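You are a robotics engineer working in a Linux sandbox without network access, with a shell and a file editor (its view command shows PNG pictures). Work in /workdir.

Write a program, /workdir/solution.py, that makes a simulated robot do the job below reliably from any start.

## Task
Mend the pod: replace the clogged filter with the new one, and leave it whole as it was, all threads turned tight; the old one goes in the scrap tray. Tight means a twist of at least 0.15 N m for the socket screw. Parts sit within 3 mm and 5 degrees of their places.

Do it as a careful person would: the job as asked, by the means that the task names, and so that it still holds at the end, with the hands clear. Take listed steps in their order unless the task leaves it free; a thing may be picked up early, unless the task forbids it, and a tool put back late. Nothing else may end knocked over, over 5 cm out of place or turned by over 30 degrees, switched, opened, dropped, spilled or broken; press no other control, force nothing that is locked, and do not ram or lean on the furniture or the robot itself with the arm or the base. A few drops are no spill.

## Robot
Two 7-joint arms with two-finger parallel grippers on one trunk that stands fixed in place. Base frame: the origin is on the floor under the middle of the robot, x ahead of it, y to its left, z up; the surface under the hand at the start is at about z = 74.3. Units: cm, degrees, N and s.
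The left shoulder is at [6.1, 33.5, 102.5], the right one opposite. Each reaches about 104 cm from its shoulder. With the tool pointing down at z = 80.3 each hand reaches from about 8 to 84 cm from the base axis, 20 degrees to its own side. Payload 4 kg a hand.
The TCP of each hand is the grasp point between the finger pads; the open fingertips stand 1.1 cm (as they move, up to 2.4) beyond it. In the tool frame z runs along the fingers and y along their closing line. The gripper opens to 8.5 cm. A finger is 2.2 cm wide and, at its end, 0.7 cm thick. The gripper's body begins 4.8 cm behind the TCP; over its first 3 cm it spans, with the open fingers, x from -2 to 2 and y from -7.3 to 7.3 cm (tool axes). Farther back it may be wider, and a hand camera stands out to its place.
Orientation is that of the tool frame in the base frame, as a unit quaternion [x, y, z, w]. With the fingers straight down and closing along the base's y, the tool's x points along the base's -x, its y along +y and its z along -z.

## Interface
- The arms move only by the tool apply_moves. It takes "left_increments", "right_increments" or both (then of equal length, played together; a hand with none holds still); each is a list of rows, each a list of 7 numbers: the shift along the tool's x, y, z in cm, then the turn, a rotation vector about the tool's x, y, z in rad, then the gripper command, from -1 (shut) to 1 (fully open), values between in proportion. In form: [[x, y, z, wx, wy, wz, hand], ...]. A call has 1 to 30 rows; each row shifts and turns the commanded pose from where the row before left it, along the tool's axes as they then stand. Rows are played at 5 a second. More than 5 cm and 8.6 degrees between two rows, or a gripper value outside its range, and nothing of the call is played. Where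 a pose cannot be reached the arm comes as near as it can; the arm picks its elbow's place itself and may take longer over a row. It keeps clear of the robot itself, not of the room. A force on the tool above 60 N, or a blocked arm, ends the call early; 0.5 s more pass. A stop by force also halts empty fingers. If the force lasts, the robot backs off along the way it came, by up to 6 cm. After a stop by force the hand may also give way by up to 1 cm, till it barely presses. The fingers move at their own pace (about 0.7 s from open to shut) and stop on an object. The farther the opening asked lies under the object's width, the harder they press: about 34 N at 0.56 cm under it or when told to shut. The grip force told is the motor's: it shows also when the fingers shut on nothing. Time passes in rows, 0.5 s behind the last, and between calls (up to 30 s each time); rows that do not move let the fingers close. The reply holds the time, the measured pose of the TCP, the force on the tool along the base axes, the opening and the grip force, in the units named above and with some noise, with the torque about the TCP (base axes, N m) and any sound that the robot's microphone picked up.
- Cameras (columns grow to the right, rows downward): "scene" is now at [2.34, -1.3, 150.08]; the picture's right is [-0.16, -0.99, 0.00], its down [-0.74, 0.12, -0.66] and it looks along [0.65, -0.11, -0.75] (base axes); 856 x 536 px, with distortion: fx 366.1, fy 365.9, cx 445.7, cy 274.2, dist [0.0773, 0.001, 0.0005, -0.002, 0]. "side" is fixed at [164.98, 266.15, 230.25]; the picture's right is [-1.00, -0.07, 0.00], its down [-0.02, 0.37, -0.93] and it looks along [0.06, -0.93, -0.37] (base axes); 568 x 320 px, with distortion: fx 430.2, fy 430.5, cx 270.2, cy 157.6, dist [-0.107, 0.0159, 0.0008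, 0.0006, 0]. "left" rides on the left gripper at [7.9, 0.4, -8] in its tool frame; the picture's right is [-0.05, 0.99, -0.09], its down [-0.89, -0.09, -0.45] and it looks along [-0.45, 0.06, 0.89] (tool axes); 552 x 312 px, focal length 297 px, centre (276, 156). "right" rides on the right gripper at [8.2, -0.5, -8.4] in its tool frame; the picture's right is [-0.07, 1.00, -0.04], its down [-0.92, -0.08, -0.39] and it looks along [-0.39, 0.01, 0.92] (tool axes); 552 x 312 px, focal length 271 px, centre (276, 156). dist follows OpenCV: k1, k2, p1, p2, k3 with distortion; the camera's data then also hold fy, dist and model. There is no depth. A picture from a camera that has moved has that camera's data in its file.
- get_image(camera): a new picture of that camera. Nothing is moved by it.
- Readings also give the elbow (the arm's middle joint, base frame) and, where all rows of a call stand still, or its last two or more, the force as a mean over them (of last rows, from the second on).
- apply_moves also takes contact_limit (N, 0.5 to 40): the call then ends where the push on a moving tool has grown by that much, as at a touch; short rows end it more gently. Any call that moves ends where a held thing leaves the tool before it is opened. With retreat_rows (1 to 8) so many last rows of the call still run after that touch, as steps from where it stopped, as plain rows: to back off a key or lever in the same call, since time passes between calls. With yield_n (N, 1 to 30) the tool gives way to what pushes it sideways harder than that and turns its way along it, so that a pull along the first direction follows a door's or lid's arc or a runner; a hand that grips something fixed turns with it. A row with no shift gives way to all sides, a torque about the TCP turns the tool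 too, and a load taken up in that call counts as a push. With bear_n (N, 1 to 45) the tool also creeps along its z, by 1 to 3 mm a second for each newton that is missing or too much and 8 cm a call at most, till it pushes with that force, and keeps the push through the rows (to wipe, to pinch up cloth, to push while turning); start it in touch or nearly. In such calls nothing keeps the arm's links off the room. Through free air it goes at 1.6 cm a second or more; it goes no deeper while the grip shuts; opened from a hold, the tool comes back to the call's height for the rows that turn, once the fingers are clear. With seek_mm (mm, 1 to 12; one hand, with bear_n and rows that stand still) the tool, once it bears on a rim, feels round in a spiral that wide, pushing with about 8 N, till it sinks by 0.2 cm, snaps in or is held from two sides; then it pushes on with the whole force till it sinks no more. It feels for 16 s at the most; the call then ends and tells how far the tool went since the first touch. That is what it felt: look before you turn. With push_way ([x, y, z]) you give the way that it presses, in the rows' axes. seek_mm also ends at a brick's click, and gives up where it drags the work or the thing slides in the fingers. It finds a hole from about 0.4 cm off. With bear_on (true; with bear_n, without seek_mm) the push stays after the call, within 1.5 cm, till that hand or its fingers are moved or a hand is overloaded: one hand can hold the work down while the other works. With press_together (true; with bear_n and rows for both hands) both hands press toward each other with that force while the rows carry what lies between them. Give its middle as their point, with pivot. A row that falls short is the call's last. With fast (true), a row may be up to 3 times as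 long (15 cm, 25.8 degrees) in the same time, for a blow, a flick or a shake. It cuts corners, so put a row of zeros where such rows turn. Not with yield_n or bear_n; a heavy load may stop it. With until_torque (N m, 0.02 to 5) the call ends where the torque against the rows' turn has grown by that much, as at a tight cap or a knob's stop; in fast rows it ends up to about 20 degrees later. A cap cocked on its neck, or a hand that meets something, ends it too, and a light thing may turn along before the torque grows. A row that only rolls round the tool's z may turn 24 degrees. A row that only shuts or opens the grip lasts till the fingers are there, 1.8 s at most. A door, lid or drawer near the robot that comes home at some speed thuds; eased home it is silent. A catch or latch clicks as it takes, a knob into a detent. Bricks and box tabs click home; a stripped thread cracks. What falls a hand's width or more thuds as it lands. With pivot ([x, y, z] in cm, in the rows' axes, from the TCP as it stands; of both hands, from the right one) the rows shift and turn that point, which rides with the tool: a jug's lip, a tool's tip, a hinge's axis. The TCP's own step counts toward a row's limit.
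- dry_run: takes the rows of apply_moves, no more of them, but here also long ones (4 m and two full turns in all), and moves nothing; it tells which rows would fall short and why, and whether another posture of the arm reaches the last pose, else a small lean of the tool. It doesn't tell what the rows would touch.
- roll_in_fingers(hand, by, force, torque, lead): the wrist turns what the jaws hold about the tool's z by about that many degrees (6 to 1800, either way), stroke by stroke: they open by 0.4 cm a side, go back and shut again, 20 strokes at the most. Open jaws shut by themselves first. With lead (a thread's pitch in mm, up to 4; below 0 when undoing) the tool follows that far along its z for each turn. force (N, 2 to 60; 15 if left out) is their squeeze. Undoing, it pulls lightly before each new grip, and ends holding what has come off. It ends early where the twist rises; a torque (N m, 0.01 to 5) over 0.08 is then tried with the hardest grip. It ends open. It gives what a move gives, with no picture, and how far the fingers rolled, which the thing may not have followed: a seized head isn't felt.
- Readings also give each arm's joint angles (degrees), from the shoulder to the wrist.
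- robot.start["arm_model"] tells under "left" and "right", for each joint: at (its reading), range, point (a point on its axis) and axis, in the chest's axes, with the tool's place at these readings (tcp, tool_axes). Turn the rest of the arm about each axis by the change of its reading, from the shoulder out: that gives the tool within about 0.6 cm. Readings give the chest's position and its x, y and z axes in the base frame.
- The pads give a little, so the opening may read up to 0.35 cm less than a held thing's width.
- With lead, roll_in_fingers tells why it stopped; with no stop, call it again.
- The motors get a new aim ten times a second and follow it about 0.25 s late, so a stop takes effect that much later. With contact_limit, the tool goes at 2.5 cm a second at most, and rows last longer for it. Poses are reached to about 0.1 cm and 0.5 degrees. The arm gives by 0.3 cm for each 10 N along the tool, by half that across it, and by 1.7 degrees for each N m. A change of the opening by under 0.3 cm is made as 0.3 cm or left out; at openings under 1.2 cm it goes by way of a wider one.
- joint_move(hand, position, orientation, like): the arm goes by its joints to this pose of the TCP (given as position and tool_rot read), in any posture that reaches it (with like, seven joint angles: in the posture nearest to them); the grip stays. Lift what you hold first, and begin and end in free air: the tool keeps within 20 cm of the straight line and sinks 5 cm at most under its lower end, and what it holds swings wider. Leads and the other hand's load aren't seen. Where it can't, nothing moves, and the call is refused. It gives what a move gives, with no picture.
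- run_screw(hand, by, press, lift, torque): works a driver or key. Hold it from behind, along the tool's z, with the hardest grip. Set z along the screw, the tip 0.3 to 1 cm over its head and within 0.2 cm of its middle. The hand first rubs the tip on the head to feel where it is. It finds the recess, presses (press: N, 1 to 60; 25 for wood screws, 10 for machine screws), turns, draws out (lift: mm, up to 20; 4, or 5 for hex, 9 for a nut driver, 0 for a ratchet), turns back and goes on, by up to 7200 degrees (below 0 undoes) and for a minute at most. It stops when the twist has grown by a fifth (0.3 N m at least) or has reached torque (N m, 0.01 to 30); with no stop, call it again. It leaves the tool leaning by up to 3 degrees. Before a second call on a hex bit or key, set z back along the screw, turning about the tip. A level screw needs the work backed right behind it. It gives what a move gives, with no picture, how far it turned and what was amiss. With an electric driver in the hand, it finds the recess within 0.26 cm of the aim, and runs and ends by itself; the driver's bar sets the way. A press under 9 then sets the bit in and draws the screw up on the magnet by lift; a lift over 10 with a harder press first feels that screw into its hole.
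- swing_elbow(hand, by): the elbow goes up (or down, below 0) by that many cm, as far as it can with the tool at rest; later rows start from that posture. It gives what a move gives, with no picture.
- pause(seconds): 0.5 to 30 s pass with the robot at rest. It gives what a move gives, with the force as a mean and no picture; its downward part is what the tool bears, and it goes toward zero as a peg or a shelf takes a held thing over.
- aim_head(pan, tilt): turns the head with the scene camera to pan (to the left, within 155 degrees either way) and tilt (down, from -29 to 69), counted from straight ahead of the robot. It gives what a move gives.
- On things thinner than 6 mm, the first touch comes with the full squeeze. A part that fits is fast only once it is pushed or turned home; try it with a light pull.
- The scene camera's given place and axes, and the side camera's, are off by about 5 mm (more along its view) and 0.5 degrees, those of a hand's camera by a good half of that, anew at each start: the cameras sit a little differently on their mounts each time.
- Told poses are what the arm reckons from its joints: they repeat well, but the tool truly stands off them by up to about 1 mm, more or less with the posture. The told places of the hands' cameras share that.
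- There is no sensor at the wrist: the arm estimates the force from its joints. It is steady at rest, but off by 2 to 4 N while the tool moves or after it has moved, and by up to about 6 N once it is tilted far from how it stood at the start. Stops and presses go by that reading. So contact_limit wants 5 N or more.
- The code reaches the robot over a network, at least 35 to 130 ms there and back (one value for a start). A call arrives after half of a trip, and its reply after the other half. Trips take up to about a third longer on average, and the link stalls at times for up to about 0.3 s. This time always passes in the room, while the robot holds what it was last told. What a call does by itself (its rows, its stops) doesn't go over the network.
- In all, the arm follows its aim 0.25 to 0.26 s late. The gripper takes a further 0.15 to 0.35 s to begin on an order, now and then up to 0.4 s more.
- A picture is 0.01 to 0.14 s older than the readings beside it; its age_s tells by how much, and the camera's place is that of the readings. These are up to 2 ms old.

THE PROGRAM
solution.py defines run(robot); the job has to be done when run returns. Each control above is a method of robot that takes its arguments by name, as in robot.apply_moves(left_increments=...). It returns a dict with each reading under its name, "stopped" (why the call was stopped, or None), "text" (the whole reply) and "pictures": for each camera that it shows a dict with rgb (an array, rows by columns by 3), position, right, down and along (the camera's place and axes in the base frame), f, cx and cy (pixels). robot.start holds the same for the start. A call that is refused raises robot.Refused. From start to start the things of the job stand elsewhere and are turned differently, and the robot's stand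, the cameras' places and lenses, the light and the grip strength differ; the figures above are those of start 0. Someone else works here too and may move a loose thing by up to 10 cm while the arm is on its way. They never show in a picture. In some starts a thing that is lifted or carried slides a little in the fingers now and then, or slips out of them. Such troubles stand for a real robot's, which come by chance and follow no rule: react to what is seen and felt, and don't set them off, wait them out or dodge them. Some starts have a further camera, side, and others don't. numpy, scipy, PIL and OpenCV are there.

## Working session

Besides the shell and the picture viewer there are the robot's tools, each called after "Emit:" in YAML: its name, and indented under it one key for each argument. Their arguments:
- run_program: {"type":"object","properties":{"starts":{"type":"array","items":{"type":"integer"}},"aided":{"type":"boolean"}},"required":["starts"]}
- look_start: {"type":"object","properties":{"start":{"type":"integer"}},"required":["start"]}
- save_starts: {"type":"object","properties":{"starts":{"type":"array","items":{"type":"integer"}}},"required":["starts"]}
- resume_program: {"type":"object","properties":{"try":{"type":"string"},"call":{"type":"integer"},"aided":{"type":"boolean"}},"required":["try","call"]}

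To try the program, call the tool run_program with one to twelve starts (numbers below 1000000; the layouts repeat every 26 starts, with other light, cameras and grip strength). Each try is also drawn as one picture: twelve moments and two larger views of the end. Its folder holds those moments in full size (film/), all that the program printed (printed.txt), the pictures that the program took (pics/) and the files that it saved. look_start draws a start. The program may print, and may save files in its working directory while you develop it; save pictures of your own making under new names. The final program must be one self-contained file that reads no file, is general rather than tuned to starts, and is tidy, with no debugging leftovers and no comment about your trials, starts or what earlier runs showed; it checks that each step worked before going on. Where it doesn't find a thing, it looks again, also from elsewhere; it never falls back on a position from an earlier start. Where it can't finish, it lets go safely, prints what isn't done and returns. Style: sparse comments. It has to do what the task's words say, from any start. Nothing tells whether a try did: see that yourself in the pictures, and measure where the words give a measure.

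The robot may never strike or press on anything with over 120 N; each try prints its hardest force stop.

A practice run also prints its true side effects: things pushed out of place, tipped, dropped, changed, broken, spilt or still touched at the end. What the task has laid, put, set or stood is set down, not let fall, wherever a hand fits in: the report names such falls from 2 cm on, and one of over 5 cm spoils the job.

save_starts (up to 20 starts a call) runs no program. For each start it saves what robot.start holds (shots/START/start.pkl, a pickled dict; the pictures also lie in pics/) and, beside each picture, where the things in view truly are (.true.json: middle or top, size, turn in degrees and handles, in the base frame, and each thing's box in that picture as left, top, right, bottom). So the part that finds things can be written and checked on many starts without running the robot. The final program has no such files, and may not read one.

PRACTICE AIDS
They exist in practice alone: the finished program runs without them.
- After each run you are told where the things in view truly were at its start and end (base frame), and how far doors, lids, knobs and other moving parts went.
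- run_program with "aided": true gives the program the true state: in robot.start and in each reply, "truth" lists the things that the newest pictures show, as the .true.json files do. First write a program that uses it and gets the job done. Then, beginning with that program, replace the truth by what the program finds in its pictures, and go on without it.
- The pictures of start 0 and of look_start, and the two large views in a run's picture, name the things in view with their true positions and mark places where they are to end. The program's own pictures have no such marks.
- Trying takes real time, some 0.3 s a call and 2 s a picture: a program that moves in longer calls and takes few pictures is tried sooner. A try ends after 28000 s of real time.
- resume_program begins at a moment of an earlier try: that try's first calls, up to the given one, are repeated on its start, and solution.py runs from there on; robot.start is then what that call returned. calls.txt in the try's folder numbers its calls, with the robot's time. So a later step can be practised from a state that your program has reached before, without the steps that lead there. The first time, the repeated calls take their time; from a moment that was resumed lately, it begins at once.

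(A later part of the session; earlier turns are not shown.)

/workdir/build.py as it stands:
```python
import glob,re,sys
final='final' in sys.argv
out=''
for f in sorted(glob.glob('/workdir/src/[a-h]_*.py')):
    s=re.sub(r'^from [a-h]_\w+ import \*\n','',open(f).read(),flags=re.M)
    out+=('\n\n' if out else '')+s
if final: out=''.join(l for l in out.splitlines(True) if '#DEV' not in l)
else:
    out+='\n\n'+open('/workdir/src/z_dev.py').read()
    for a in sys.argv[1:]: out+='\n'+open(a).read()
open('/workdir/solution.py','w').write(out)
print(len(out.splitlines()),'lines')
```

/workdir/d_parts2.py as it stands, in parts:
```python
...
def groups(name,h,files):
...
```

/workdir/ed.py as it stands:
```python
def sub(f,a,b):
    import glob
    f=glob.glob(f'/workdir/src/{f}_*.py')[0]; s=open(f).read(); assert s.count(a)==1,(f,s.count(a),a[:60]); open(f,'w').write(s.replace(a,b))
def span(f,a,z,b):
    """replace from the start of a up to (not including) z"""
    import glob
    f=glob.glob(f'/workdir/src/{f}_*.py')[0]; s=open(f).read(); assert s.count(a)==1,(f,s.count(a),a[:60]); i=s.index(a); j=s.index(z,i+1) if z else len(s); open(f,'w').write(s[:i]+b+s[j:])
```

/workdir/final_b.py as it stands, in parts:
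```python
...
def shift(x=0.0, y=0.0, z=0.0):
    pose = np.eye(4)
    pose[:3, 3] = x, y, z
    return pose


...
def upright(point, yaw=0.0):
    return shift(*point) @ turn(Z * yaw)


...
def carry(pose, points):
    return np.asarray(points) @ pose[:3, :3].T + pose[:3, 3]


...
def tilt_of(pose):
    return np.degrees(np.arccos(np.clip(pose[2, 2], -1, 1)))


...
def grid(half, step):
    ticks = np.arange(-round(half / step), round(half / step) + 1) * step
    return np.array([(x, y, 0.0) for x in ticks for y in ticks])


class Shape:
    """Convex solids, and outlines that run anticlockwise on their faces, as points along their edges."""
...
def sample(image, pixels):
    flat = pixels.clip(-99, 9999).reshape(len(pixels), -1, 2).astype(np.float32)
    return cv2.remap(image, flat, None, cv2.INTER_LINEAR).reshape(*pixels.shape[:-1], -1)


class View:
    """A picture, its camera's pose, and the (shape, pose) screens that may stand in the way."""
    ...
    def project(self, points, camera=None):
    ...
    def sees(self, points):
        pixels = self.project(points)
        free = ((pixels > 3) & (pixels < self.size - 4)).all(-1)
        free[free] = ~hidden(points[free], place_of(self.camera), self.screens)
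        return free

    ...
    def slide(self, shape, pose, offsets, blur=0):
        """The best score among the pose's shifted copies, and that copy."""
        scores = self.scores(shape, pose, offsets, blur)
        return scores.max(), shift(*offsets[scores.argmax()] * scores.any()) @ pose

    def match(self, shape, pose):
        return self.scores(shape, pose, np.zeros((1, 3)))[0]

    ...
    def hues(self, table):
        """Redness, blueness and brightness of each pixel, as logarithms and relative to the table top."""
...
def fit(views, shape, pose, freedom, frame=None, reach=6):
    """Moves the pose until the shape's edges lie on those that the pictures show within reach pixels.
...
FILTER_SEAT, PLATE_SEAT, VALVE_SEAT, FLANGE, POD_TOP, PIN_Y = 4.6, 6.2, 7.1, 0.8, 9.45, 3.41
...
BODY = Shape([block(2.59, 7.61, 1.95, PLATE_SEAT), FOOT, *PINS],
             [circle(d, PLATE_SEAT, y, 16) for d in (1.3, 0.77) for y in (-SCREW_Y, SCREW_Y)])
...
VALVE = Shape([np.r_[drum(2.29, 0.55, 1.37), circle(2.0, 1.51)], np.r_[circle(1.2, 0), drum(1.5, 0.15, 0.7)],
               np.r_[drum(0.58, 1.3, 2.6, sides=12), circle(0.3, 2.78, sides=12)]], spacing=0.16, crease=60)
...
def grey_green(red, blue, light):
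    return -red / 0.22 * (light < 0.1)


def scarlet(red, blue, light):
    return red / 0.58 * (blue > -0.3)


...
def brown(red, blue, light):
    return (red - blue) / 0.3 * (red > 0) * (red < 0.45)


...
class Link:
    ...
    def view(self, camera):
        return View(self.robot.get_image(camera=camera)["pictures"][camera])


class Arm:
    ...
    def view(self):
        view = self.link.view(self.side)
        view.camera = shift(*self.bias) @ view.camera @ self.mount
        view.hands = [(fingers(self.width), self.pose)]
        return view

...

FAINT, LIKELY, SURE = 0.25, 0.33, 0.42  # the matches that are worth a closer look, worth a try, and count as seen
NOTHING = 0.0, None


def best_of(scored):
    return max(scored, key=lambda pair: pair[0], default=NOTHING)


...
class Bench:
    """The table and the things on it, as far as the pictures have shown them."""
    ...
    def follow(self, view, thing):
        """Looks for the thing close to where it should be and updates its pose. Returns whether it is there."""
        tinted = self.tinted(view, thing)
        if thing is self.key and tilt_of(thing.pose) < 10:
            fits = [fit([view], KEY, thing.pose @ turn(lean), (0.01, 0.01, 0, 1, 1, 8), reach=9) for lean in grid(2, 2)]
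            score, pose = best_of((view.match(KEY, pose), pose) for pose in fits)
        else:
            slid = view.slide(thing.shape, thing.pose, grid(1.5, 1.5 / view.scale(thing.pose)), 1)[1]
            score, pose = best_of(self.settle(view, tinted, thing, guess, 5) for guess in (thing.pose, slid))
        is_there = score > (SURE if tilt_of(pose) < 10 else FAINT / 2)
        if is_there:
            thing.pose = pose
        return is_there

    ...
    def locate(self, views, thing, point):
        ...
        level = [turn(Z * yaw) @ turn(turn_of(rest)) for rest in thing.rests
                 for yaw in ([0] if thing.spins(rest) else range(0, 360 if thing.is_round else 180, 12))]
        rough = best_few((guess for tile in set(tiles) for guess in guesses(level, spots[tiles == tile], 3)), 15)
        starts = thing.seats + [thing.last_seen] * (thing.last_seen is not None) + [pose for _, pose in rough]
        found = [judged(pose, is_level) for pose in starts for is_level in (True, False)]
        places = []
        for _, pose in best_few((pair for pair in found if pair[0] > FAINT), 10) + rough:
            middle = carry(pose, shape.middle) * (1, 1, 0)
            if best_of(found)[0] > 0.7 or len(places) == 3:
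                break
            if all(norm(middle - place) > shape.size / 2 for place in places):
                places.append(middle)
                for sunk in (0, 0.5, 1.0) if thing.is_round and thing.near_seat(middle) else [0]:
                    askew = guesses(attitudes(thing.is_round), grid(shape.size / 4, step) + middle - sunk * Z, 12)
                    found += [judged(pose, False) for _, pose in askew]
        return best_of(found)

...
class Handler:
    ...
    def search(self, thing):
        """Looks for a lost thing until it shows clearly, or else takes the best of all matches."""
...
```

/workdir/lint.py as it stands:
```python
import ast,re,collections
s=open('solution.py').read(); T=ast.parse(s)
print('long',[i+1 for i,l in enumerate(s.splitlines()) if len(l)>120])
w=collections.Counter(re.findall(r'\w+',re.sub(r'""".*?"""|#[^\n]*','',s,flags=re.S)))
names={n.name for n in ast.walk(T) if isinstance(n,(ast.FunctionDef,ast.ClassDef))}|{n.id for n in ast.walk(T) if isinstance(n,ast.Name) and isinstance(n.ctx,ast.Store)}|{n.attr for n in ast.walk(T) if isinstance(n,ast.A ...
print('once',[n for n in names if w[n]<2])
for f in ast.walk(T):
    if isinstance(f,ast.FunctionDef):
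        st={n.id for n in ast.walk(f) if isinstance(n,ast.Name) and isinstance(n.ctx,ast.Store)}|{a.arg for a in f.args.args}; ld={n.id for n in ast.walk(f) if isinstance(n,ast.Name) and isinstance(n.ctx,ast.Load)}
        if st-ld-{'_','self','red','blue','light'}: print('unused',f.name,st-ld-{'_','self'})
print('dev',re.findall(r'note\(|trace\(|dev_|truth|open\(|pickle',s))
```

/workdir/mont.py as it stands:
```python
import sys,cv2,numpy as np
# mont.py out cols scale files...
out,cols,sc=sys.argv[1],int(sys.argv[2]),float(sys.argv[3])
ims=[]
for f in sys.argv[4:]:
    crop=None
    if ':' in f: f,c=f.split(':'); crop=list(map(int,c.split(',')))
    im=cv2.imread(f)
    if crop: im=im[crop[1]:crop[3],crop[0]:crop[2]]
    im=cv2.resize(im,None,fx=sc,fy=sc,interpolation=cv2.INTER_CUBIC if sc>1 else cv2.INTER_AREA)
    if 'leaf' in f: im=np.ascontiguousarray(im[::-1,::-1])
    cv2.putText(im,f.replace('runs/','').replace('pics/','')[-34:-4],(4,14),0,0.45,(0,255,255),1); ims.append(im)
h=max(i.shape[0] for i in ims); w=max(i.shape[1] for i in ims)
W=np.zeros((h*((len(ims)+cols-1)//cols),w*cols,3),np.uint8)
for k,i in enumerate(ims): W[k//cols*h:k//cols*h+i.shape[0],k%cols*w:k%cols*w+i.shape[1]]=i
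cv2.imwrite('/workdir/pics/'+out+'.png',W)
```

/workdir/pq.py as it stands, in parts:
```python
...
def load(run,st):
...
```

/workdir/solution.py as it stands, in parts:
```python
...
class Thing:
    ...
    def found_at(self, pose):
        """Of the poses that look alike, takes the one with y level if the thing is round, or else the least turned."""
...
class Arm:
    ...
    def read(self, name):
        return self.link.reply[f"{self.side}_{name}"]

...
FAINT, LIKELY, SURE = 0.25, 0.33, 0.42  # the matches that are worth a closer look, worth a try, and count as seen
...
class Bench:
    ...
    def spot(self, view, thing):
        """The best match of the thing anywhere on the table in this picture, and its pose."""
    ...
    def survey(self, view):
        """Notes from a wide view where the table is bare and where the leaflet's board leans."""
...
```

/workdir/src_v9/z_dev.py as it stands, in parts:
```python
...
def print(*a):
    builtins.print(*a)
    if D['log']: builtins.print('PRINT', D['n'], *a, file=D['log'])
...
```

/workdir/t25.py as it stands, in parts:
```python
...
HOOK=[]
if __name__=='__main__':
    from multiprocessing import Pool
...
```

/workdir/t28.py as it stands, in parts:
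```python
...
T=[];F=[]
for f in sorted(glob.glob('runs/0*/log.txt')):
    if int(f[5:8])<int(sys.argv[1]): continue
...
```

View /workdir/pics/m1.png

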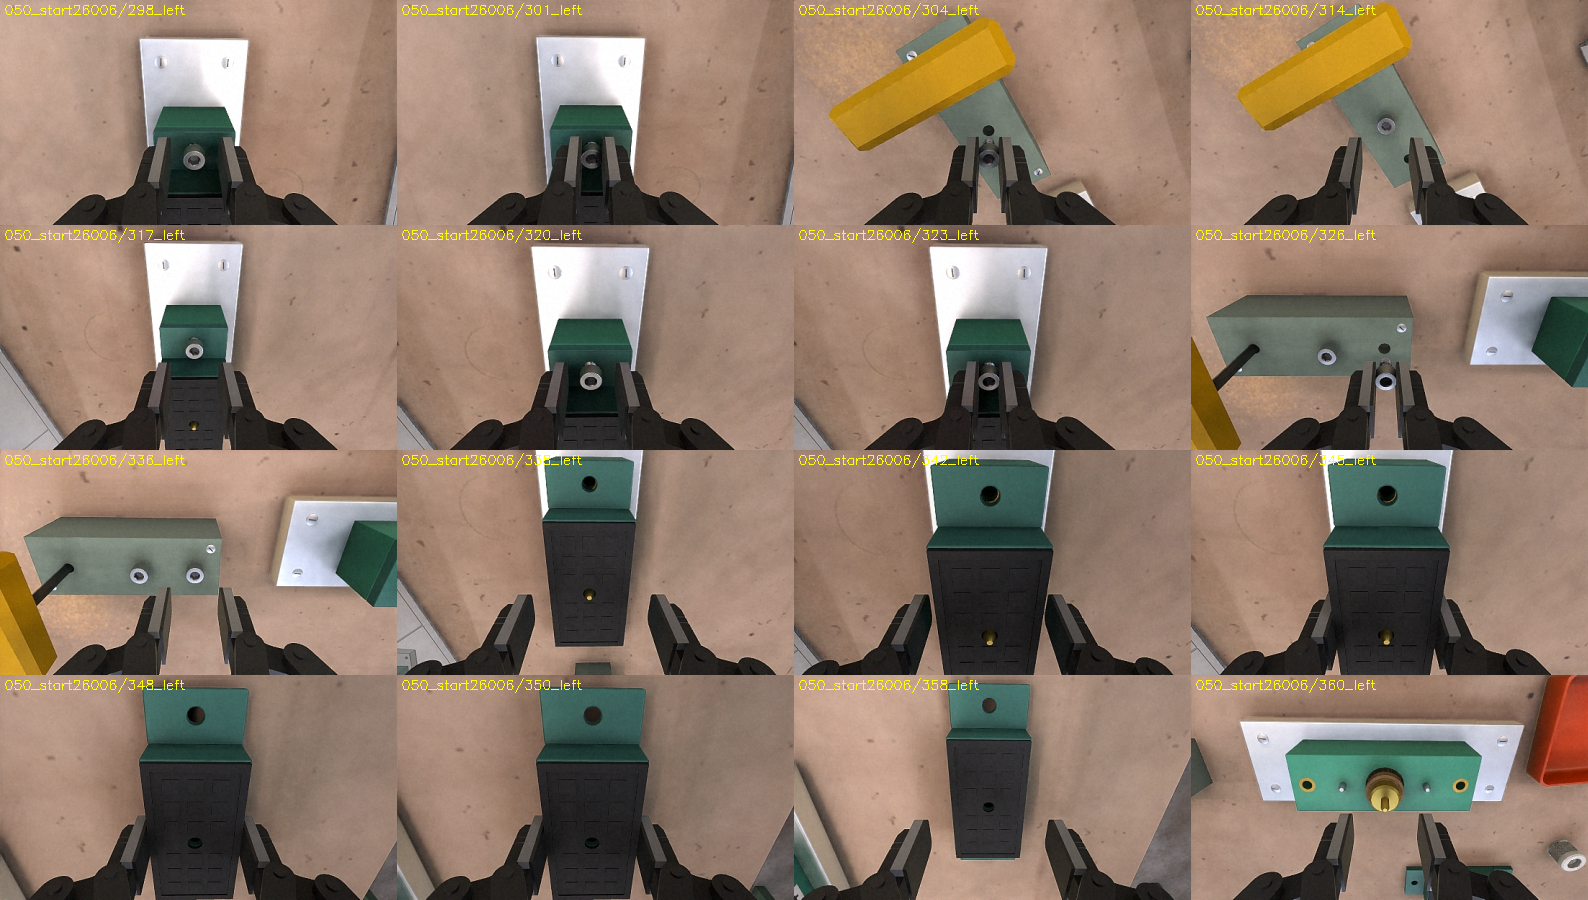

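```bash
cd /workdir && export OMP_NUM_THREADS=1 OPENBLAS_NUM_THREADS=1 && cat > t29.py <<'E'
import json,sys,glob
from final_b import *
np.set_printoptions(suppress=True,precision=2)
def V(p):
    d=json.load(open(p+'.json')); d['rgb']=cv2.imread(p+'.png')[...,::-1].copy(); return View(d)
for n in ('360_left','363_left','366_left','368_left','370_left'):
    v=V('runs/050_start26006/pics/'+n); pod=upright((68.1,23.9,73.15),3)
    pod=fit([v],BODY,v.slide(BODY,pod,grid(1,.1),1)[1],(.3,.3,.1,0,0,.5))
    p=fit([v],VALVE,pod@shift(z=VALVE_SEAT),(1,1,0,0,0,0),reach=5); h=v.hues(73.15).astype(np.float32)
    c=sample(h,v.project(carry(p,VALVE.core)))
    print(n,'match',round(v.match(VALVE,p),2),'hue',np.median(c,0),'share',(brown(*c.T)>.3).mean().round(2))
E
python3 t29.py; sed -n 1,30p xl.py | cut -c1-200
```

```text
360_left match 0.82 hue [-0.07 -0.42  0.21] share 0.15
363_left match 0.72 hue [-0.   -0.57 -0.26] share 0.39
366_left match 0.78 hue [-0.02 -0.57  0.14] share 0.0
368_left match 0.72 hue [-0.02 -0.56  0.16] share 0.14
370_left match 0.83 hue [-0.02 -0.54 -0.11] share 0.14
np.set_printoptions(suppress=True, precision=2, linewidth=200)
class H:
    def __init__(s, robot, side='left', opening=0.0):
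        s.r, s.side, s.opening = robot, side, opening
        s.last = robot.start if side+'_position' in robot.start else robot.pause(seconds=0.5); s.aim = s.pose; s.f=open('x.txt','w',buffering=1)
    @property
    def pose(s):
        M = shift(*s.last[s.side+'_position']); M[:3,:3] = Rotation.from_quat(s.last[s.side+'_tool_rot']).as_matrix(); return M
    def play(s, poses, stride=4.0, swing=8.4, **o):
        rows = []
        for pose in poses:
            change = inv(s.aim) @ pose; way, vector = place_of(change), turn_of(change)
            count = int(max(norm(way) / stride, norm(vector) / swing)) + 1
            rows += [[*(way / count @ turn(vector * k / count)[:3, :3]), *np.radians(vector / count), 2 * s.opening / 8.5 - 1] for k in range(count)]
            s.aim = pose
        for i in range(0, len(rows), 30):
            s.last = s.r.apply_moves(**{s.side+'_increments': np.round(rows[i:i+30], 7).tolist()}, **o)
            if s.last['stopped'] or 'out of reach' in s.last['text']: s.p('STOP', str(s.last['stopped'])[:90]); s.aim = s.pose; return False
        return True
    def by(s, x=0, y=0, z=0, **o): return s.play([shift(x, y, z) @ s.aim], **o)
    def spin(s, point, angle, **o):
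        a = s.aim; return s.play([turn_about(point, Z * t) @ a for t in np.linspace(0, angle, int(abs(angle) / 8.35) + 2)[1:]], **o)
    def grip(s, w): s.opening = w; s.play([s.aim, s.aim])
    def p(s, *a): print(*a, file=s.f)
    def st(s, tag=''):
        g = lambda k: s.last[s.side+'_'+k]
        s.p(tag, place_of(s.pose), 'd', place_of(s.pose)-place_of(s.aim), '%.1f'%turn_of(s.pose@inv(s.aim))[2], 'F', g('contact_force'), 'Tz', g('ft_torque')[2], 'w', g('gripper_width'))
    def tru(s, *names, cam=None, quiet=False):
        T = [t for t in s.r.get_image(camera=cam or s.side).get('truth') or [] if 'centre' in t and any(n in t['name'] for n in names)]
        if not quiet: s.p('   ', *[f"{t['name'][-5:]} {t['centre']} y{t['yaw']:.0f} t{t['tilt']}".replace(',','') for t in T])
```

```bash
cd /workdir && export OMP_NUM_THREADS=1 OPENBLAS_NUM_THREADS=1 && ls shots | wc -l && cat > t30.py <<'E'
import pickle,glob,re,sys
from final_b import *
def mk(d):
    s=Shape.__new__(Shape); s.__dict__.update(d); return s
def unpack(d):
    v=View.__new__(View); v.__dict__.update(d); rgb=cv2.imdecode(v.rgb,1); v.image=cv2.GaussianBlur(rgb.astype(np.float32),(0,0),.7)
    v.screens=[(mk(a),p) for a,p in v.screens]; v.hands=[(mk(a),p) for a,p in v.hands]; return v
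if __name__=='__main__':
  out=[]; seen=set()
  for f in sorted(glob.glob('runs/0*/log.txt'),reverse=True):
    st=int(f.split('start')[1].split('/')[0])
    if int(f[5:8])<30 or st in seen or int(f[5:8])==49: continue
    seen.add(st); cnt={}
    for l in open(f):
        m=re.search(r' follow (\D+) (\S+) .* #(\d+)',l)
        if not m: continue
        e=re.search(r'ERR \[(\S+) (\S+) (\S+)\]',l)
        if e and max(abs(float(x)) for x in e.groups())>.35: continue
        cnt[m[1]]=cnt.get(m[1],0)+1
        if cnt[m[1]]>12: continue
        try: d=pickle.load(open(f.replace('log.txt','s%03d.pkl'%int(m[3])),'rb'))
        except Exception: continue
        v=unpack(d['view']); sh=mk(d['shape']); p=d['pose']
        if v.match(sh,p)<.5: continue
        core=carry(p,sh.core); core=core[v.sees(core)]
        if len(core): out.append((st,m[1],sample(v.hues(74.3).astype(np.float32),v.project(core)),v.match(sh,p)))
  pickle.dump(out,open('hue.pkl','wb')); print(len(seen),len(out))
E
timeout 560 python3 t30.py; cat > t31.py <<'E'
import pickle,sys
from solution import *
np.set_printoptions(suppress=True,precision=2,linewidth=200)
H=pickle.load(open('hue.pkl','rb')); T={t.name:t.tint for t in Bench().things}
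for name in sorted({h[1] for h in H}):
    a=[h for h in H if h[1]==name]; med=np.array([np.median(h[2],0) for h in a]); sh=np.array([(T[name](*h[2].T)>.3).mean() for h in a]); q=[0,.02,.5,.98,1]
    print(name,len(a),'red',np.quantile(med[:,0],q),'blue',np.quantile(med[:,1],q),'light',np.quantile(med[:,2],q),'\n   share',np.quantile(sh,[0,.01,.05,.5]),'tint',np.quantile([np.quantile(T[name](*h[2].T),.7) for h in a],[0,.01,.05,.5]))
E
python3 t31.py
```

```text
16Traceback (most recent call last):
  File "/workdir/t30.py", line 24, in <module>
    if v.match(sh,p)<.5: continue
       ~~~~~~~^^^^^^
  File "/workdir/final_b.py", line 284, in match
    return self.scores(shape, pose, np.zeros((1, 3)))[0]
           ~~~~~~~~~~~^^^^^^^^^^^^^^^^^^^^^^^^^^^^^^^
  File "/workdir/final_b.py", line 269, in scores
    points, _, normals, shares = self.edges(shape, pose)
                                 ~~~~~~~~~~^^^^^^^^^^^^^
  File "/workdir/final_b.py", line 241, in edges
    cells = (pixels // (1.8 * shape.spacing * self.scale(pose))) @ (1, 1e5)
                              ^^^^^^^^^^^^^
AttributeError: 'Shape' object has no attribute 'spacing'
Traceback (most recent call last):
  File "/workdir/t31.py", line 4, in <module>
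    H=pickle.load(open('hue.pkl','rb')); T={t.name:t.tint for t in Bench().things}
                  ~~~~^^^^^^^^^^^^^^^^
FileNotFoundError: [Errno 2] No such file or directory: 'hue.pkl'
```

```bash
cd /workdir && export OMP_NUM_THREADS=1 OPENBLAS_NUM_THREADS=1 && sed -i 's/s=Shape.__new__(Shape); s/s=Shape.__new__(Shape); s.spacing=.3; s/' t30.py && timeout 560 python3 t30.py; python3 t31.py
```

```text
90 3500
clogged filter 315 red [0.01 0.06 0.16 0.25 0.28] blue [-0.4  -0.31 -0.15 -0.    0.03] light [-1.34 -1.06 -0.49 -0.21 -0.1 ] 
   share [0.76 0.97 1.   1.  ] tint [0.43 0.53 0.58 1.06]
hex key 772 red [-0.    0.1   0.19  0.29  0.32] blue [-1.7  -1.48 -0.85 -0.48 -0.37] light [-0.81 -0.53 -0.26  0.04  0.16] 
   share [0.59 0.71 1.   1.  ] tint [0.66 0.71 0.82 1.31]
new filter 268 red [-0.18 -0.14 -0.08 -0.03 -0.  ] blue [-0.01  0.07  0.16  0.27  0.29] light [-0.5  -0.23  0.26  0.48  0.59] 
   share [0.   0.86 0.96 1.  ] tint [0.04 0.82 0.96 1.26]
rack 178 red [-0.34 -0.33 -0.23 -0.14 -0.07] blue [-0.13 -0.04  0.08  0.22  0.23] light [-0.8  -0.6  -0.3  -0.08 -0.01] 
   share [0.5  0.67 0.8  1.  ] tint [0.63 0.66 0.75 1.06]
socket screw 908 red [-0.24 -0.19 -0.1  -0.03 -0.01] blue [-0.    0.07  0.19  0.32  0.39] light [-1.02 -0.75 -0.19  0.3   0.53] 
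   share [0.19 0.59 0.78 0.94] tint [0.   0.74 1.04 1.53]
suction plate 508 red [-0.73 -0.63 -0.32 -0.23 -0.2 ] blue [-0.08 -0.02  0.12  0.24  0.26] light [-0.99 -0.92 -0.65 -0.13 -0.02] 
   share [0.5 0.5 0.5 0.5] tint [0.92 0.96 1.08 1.33]
touch valve 551 red [-0.17 -0.03  0.08  0.24  0.29] blue [-1.   -0.74 -0.41 -0.14 -0.05] light [-1.59 -0.83 -0.33  0.38  0.69] 
   share [0.29 0.38 0.7  1.  ] tint [0.   1.04 1.28 1.95]
```

Emit:
save_starts:
  starts: [26006,300,301,302,303,304,305,306,307,308,309,310,311,312,313,314,315,316,317,318]

```text
shots/26006: start.pkl, pics/000_scene.true.json, pics/000_right.true.json, pics/000_left.true.json, pics/000_side.true.json
shots/300: start.pkl, pics/000_scene.true.json, pics/000_right.true.json, pics/000_left.true.json, pics/000_side.true.json
shots/301: start.pkl, pics/000_scene.true.json, pics/000_right.true.json, pics/000_left.true.json, pics/000_side.true.json
shots/302: start.pkl, pics/000_scene.true.json, pics/000_right.true.json, pics/000_left.true.json, pics/000_side.true.json
shots/303: start.pkl, pics/000_scene.true.json, pics/000_right.true.json, pics/000_left.true.json, pics/000_side.true.json
shots/304: start.pkl, pics/000_scene.true.json, pics/000_right.true.json, pics/000_left.true.json, pics/000_side.true.json
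shots/305: start.pkl, pics/000_scene.true.json, pics/000_right.true.json, pics/000_left.true.json, pics/000_side.true.json
shots/306: start.pkl, pics/000_scene.true.json, pics/000_right.true.json, pics/000_left.true.json, pics/000_side.true.json
shots/307: start.pkl, pics/000_scene.true.json, pics/000_right.true.json, pics/000_left.true.json, pics/000_side.true.json
shots/308: start.pkl, pics/000_scene.true.json, pics/000_right.true.json, pics/000_left.true.json, pics/000_side.true.json
shots/309: start.pkl, pics/000_scene.true.json, pics/000_right.true.json, pics/000_left.true.json, pics/000_side.true.json
shots/310: start.pkl, pics/000_scene.true.json, pics/000_right.true.json, pics/000_left.true.json, pics/000_side.true.json
shots/311: start.pkl, pics/000_scene.true.json, pics/000_right.true.json, pics/000_left.true.json, pics/000_side.true.json
shots/312: start.pkl, pics/000_scene.true.json, pics/000_right.true.json, pics/000_left.true.json, pics/000_side.true.json
shots/313: start.pkl, pics/000_scene.true.json, pics/000_right.true.json, pics/000_left.true.json, pics/000_side.true.json
shots/314: start.pkl, pics/000_scene.true.json, pics/000_right.true.json, pics/000_left.true.json, pics/000_side.true.json
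shots/315: start.pkl, pics/000_scene.true.json, pics/000_right.true.json, pics/000_left.true.json, pics/000_side.true.json
shots/316: start.pkl, pics/000_scene.true.json, pics/000_right.true.json, pics/000_left.true.json, pics/000_side.true.json
shots/317: start.pkl, pics/000_scene.true.json, pics/000_right.true.json, pics/000_left.true.json, pics/000_side.true.json
shots/318: start.pkl, pics/000_scene.true.json, pics/000_right.true.json, pics/000_left.true.json, pics/000_side.true.json
```

```bash
cd /workdir && export OMP_NUM_THREADS=1 OPENBLAS_NUM_THREADS=1 && cat > t32.py <<'E'
import json,sys,glob,pickle
from solution import *
def V(p):
    d=json.load(open(p[:-4]+'.json')); d['rgb']=cv2.imread(p)[...,::-1].copy(); return View(d)
out={}
dirs={int(d.split('start')[1]):d for d in sorted(glob.glob('runs/0[345]*_start*')) if '049' not in d}
for st,d in list(dirs.items())[int(sys.argv[1])::2]:
    ps=sorted(glob.glob(d+'/pics/*_scene.png'),key=lambda p:int(p.split('/')[-1].split('_')[0]))
    ps=[p for p in ps if 10<int(p.split('/')[-1].split('_')[0])<40]
    if not ps: continue
    v=V(ps[0]); b=Bench(); r={}
    for t in (b.pod,b.key,b.rack,b.tray,b.new):
        if t is b.new: b.survey(v)
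        s,p=b.spot(v,t)
        if s>SURE:
            t.found_at(p); h=v.hues(b.table).astype(np.float32)
            pts=carry(p,grid(4,1)+.4*Z if t is b.tray else grid(1.5,.5)*[1,4,1]+5*Z if t is b.rack else t.shape.core)
            r[t.name]=np.r_[s,np.median(sample(h,v.project(pts)),0)]
            if t is b.pod: r['foot']=np.r_[s,np.median(sample(h,v.project(carry(p,np.r_[grid(1,.5)+(0,10.5,1.95),grid(1,.5)+(0,-10.5,1.95)]))),0)]
        else: r[t.name]=np.r_[s,[np.nan]*3]
        if b.pod.pose is None: break
    out[st]=r
pickle.dump(out,open('sc%s.pkl'%sys.argv[1],'wb'))
E
(timeout 560 python3 t32.py 0 & timeout 560 python3 t32.py 1; wait); cat > t33.py <<'E'
import pickle,numpy as np
np.set_printoptions(suppress=True,precision=2,linewidth=200)
o={**pickle.load(open('sc0.pkl','rb')),**pickle.load(open('sc1.pkl','rb'))}; print(len(o))
for n in ('pod','foot','hex key','rack','scrap tray','new filter'):
    a=np.array([r[n] for r in o.values() if n in r]); print(n,'missed',np.isnan(a[:,1]).sum(),'mean',np.nanmean(a,0),'sd',np.nanstd(a,0),'min',np.nanmin(a,0),'max',np.nanmax(a,0),'| 26006',o[26006][n][1:])
E
python3 t33.py
```

```text
122
pod missed 0 mean [ 0.64 -0.56  0.06 -0.47] sd [0.04 0.08 0.07 0.12] min [ 0.51 -0.77 -0.09 -0.75] max [ 0.74 -0.38  0.26 -0.2 ] | 26006 [-0.64  0.01 -0.37]
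foot missed 0 mean [ 0.64 -0.1   0.18  0.26] sd [0.04 0.03 0.06 0.13] min [ 0.51 -0.19  0.02 -0.11] max [ 0.74 -0.04  0.33  0.55] | 26006 [-0.15  0.1   0.55]
hex key missed 0 mean [ 0.53  0.18 -0.94 -0.04] sd [0.03 0.05 0.23 0.1 ] min [ 0.44  0.04 -1.58 -0.27] max [ 0.61  0.32 -0.4   0.23] | 26006 [ 0.12 -1.21  0.01]
rack missed 0 mean [ 0.8  -0.23  0.09 -0.24] sd [0.05 0.04 0.07 0.12] min [ 0.66 -0.36 -0.09 -0.5 ] max [ 0.88 -0.15  0.24  0.01] | 26006 [-0.27  0.01 -0.04]
scrap tray missed 2 mean [ 0.98  0.69  0.14 -0.7 ] sd [0.13 0.11 0.14 0.14] min [ 0.    0.42 -0.16 -1.12] max [ 1.    0.97  0.46 -0.41] | 26006 [ 0.59 -0.16 -0.42]
new filter missed 12 mean [ 0.65 -0.08  0.16  0.2 ] sd [0.17 0.03 0.05 0.27] min [ 0.08 -0.17  0.05 -0.77] max [0.84 0.01 0.3  0.52] | 26006 [-0.16  0.11  0.4 ]
```

```bash
cd /workdir && export OMP_NUM_THREADS=1 OPENBLAS_NUM_THREADS=1 && python3 - <<'E'
from ed import *
sub('c','(red > 0) * (red < 0.45)','(red > -0.13) * (red < 0.45)')
sub('c','-red / 0.22 * (light < 0.1)','-red / 0.22 * (light < 0.15)')
sub('c','red / 0.58 * (blue > -0.3)','red / 0.58 * (blue > -0.45)')
sub('e','''FAINT, LIKELY, SURE = 0.25, 0.33, 0.42  # the matches that are worth a closer look, worth a try, and count as seen
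''','''FAINT, LIKELY, SURE = 0.25, 0.33, 0.42  # the matches that are worth a closer look, worth a try, and count as seen
CERTAIN = 0.7
''')
sub('e','(SURE if tilt_of(pose) < 10 else FAINT / 2)\n','(SURE if tilt_of(pose) < 10 else FAINT / 2) or view.match(thing.shape, pose) > CERTAIN\n')
sub('e','best_of(found)[0] > 0.7 or','best_of(found)[0] > CERTAIN or')
E
python3 build.py final; python3 t31.py | grep -A1 -E "valve|clogged" | grep share; sed -i 's/final_b/solution/' t29.py; python3 t29.py; P=runs/050_start26004/pics; ls $P/*.png | sed 's/.*\///; s/.png//; s/_left/l/; s/_right/r/' | sort -n | tr '\n' ' '
```

```text
1973 lines
   share [0.92 0.99 1.   1.  ] tint [0.43 0.53 0.58 1.06]
   share [0.4  0.58 1.   1.  ] tint [1.   1.05 1.3  1.95]
360_left match 0.82 hue [-0.07 -0.42  0.21] share 1.0
363_left match 0.72 hue [-0.   -0.57 -0.26] share 0.97
366_left match 0.78 hue [-0.02 -0.57  0.14] share 1.0
368_left match 0.72 hue [-0.02 -0.56  0.16] share 0.96
370_left match 0.83 hue [-0.02 -0.54 -0.11] share 1.0
000_scene 000_side 000l 000r 008_scene 010l 013l 015l 020r 024_scene 027l 029l 031l 034l 035l 037l 038l 039l 041l 045l 048l 054r 055l 064r 065l 067r 068l 075r 076l 083r 084l 091r 092l 099r 100l 107r 108l 115r 116l 123r 124l 131r 132l 139r 140l 147r 148l 155r 156l 163r 164l 170r 171l 178r 179l 186r 187l 194r 195l 201r 202l 209r 210l 216r 217l 224r 225l 232r 233l 239r 240l 247r 248l 259r 260l 280l 282l 285l 289l 293r 294l 303r 304l 306r 307l 314r 315l 322r 323l 330r 331l 337r 338l 345r 346l 352r 353l 362r 363l 371r 372l 374r 375l 383r 384l 390r 391l 398r 399l 405r 406l 413r 414l 433l 435l 439l 442l 446r 447l 455r 456l 458r 459l 466r 467l 473r 474l 484r 485l 504l 506l 509l 513l 516l 529l 531l 534l 537l 540l 551l 553l 556l 559l 562l 570l 572l 575l 578l 581l 590l 592l 595r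 598r 601r 604r 612r 614r 617r 618r 621l 624l 627l 630l 641l 643l 646l 649l 652l 662l 664l 665l 667l 670l 673l 676l 678l 691l 693l 695l 698l 701l 705l 714l 716l 719l 722l 725l 734l 736l 739l 742l 748r 749l 757r 758l 760r 761l 779r 780l 802r 803l 824r 825l 846r 847l 869r 870l 877r 878l 880r 881l 900l 902l 906l 909l 914r 915l 923r 924l 926r 927l 948r 949l 964r 965l 973r 974l 976r 977l 995r 996l 1018r 1019l 1040r 1041l 1062r 1063l 1084r 1085l 1107r 1108l 1115r 1116l 1118r 1119l 1138l 1140l 1143l 1147l 1152r 1153l 1161r 1162l 1164r 1165l 1181r 1182l 1201l 
```

```bash
cd /workdir && P=runs/050_start26004/pics; python3 mont.py m1 4 0.72 $P/064_right.png $P/067_right.png $P/139_right.png $P/247_right.png $P/065_left.png $P/140_left.png $P/306_right.png $P/307_left.png
```

```text
(no output)
```

View /workdir/pics/m1.png

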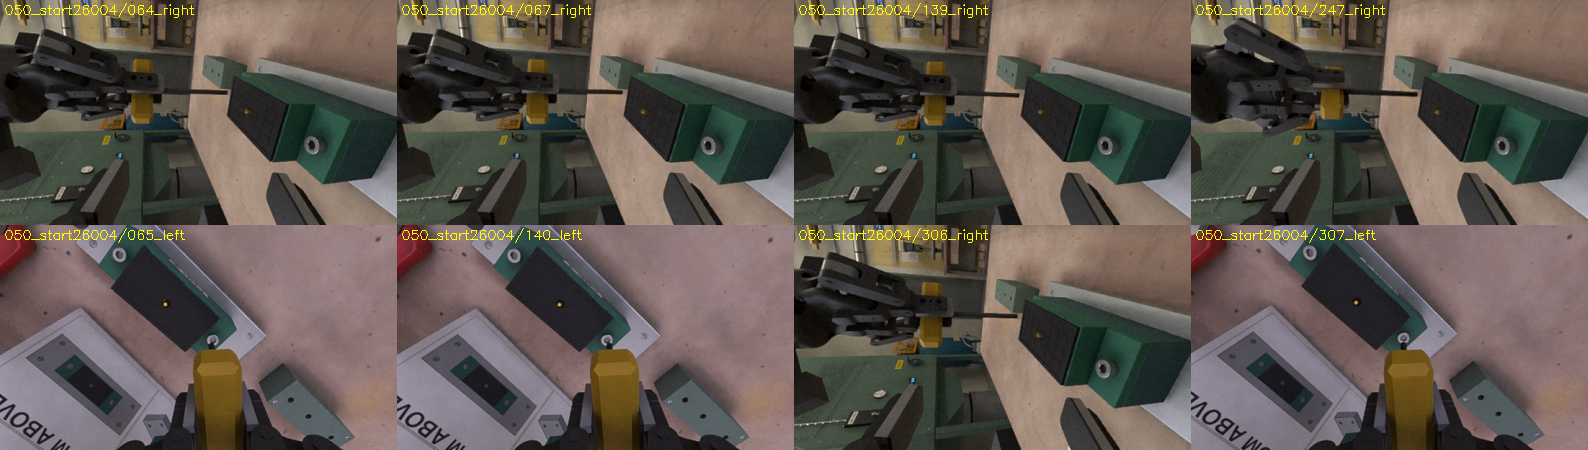

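```bash
cd /workdir && P=runs/050_start26004/pics; C=255,125,335,205; R=245,90,325,170; python3 mont.py m1 5 3.6 $P/068_left.png:$C $P/076_left.png:$C $P/092_left.png:$C $P/307_left.png:$C $P/315_left.png:$C $P/067_right.png:$R $P/075_right.png:$R $P/091_right.png:$R $P/306_right.png:$R $P/314_right.png:$R; for n in 055 065 068 092 294 304 307 315; do cut -c1-80 $P/${n}_left.json; done
```

```text
{"position": [62.39, 21.39, 102.51], "right": [-0.7743, 0.6322, -0.0278], "down"
{"position": [62.47, 21.41, 102.43], "right": [-0.7743, 0.632, -0.0323], "down":
{"position": [62.49, 21.34, 102.56], "right": [-0.7746, 0.6319, -0.026], "down":
{"position": [62.57, 21.57, 102.59], "right": [-0.7779, 0.6275, -0.0346], "down"
{"position": [62.41, 21.47, 102.39], "right": [-0.7752, 0.631, -0.0283], "down":
{"position": [62.49, 21.37, 102.3], "right": [-0.7745, 0.6321, -0.0281], "down":
{"position": [62.37, 21.36, 102.48], "right": [-0.7744, 0.6318, -0.0334], "down"
{"position": [62.37, 21.37, 102.6], "right": [-0.7748, 0.6315, -0.0275], "down":
```

View /workdir/pics/m1.png

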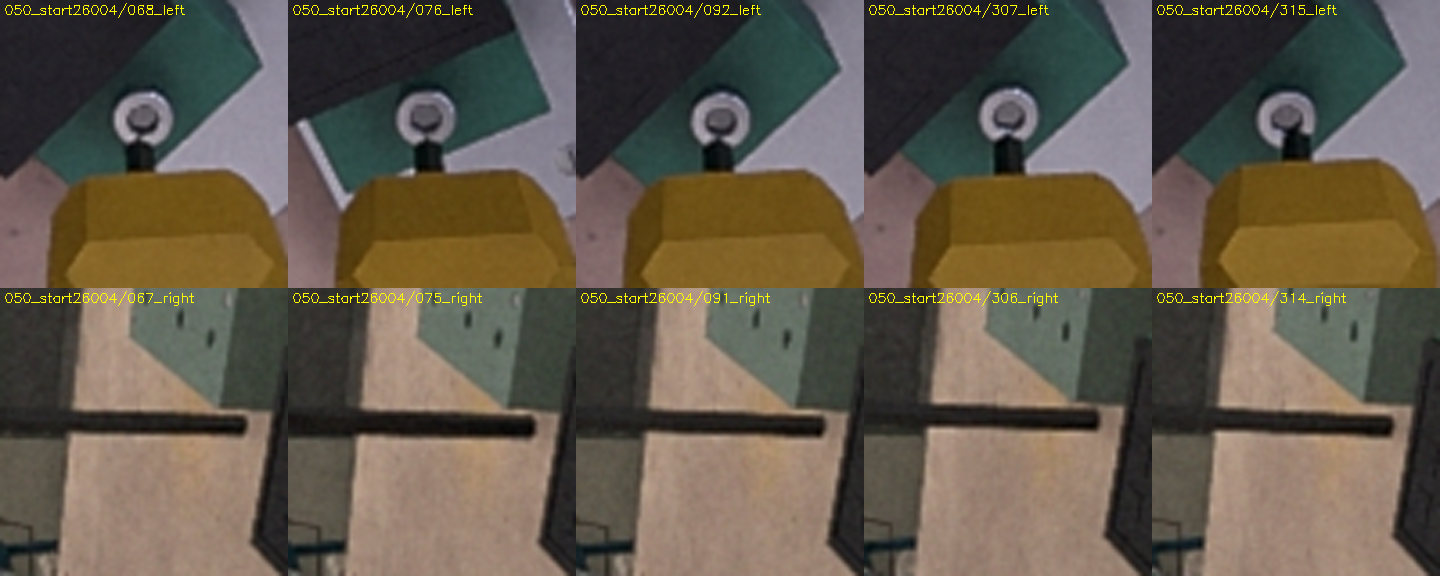

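```bash
cd /workdir && python3 build.py final && python3 lint.py; cp solution.py final_c.py; wc solution.py; diff final_b.py final_c.py
```

```text
1973 lines
long []
once ['run']
dev []
 1973 11693 98000 solution.py
508c508
<     return -red / 0.22 * (light < 0.1)
---
>     return -red / 0.22 * (light < 0.15)
512c512
<     return red / 0.58 * (blue > -0.3)
---
>     return red / 0.58 * (blue > -0.45)
524c524
<     return (red - blue) / 0.3 * (red > 0) * (red < 0.45)
---
>     return (red - blue) / 0.3 * (red > -0.13) * (red < 0.45)
802a803
> CERTAIN = 0.7
921c922
<         is_there = score > (SURE if tilt_of(pose) < 10 else FAINT / 2)
---
>         is_there = score > (SURE if tilt_of(pose) < 10 else FAINT / 2) or view.match(thing.shape, pose) > CERTAIN
1035c1036
<             if best_of(found)[0] > 0.7 or len(places) == 3:
---
>             if best_of(found)[0] > CERTAIN or len(places) == 3:
```

```bash
cd /workdir && cmp solution.py final_c.py && echo same && python3 -c "import ast;ast.parse(open('solution.py').read());print('ok')" && ls
```

```text
same
ok
allloc.py
allloc.txt
allloc_prev.txt
build.py
d_col.py
d_parts.py
d_parts2.py
d_pod.py
dev.py
df.py
e1.py
e10.py
e11.py
e12.py
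e2.py
e3.py
e4.py
e5.py
e6.py
e7.py
e8.py
e9.py
ed.py
endm.py
ev.sh
final_a.py
final_b.py
final_c.py
findonly.py
holds.pkl
holds2.pkl
hue.pkl
inj.sh
inject.py
inject_j.py
inject_o.py
inject_r.py
inject_s.py
lg.sh
lib0.py
lib1.py
lint.py
locsum.py
lv.py
mont.py
nov.pkl
pe.sh
pics
pk.sh
pq.py
runs
sc0.pkl
sc1.pkl
shots
sl.py
slides.py
so.py
solution.py
src
src_v1
src_v2
src_v3
src_v4
src_v5
src_v6
src_v7
src_v8
src_v9
start0
sv.py
t1.py
t10.py
t11.py
t12.py
t13.py
t14.py
t15.py
t16.py
t17.py
t18.py
t19.py
t2.py
t20.py
t21.py
t22.py
t23.py
t24.py
t25.out
t25.py
t25_new.txt
t25_screw.txt
t25_valve.txt
t26.py
t27.py
t28.py
t29.py
t3.py
t30.py
t31.py
t32.py
t33.py
t3_key.txt
t3_new.txt
t3_plate.txt
t3_screw.txt
t3_valve.txt
t4.py
t5.py
t6.py
t7.py
t8.py
t9.py
t_find.py
tc.sh
tr.py
tu.sh
ty.sh
xb.sh
xl.py
xo.sh
xt.py
```

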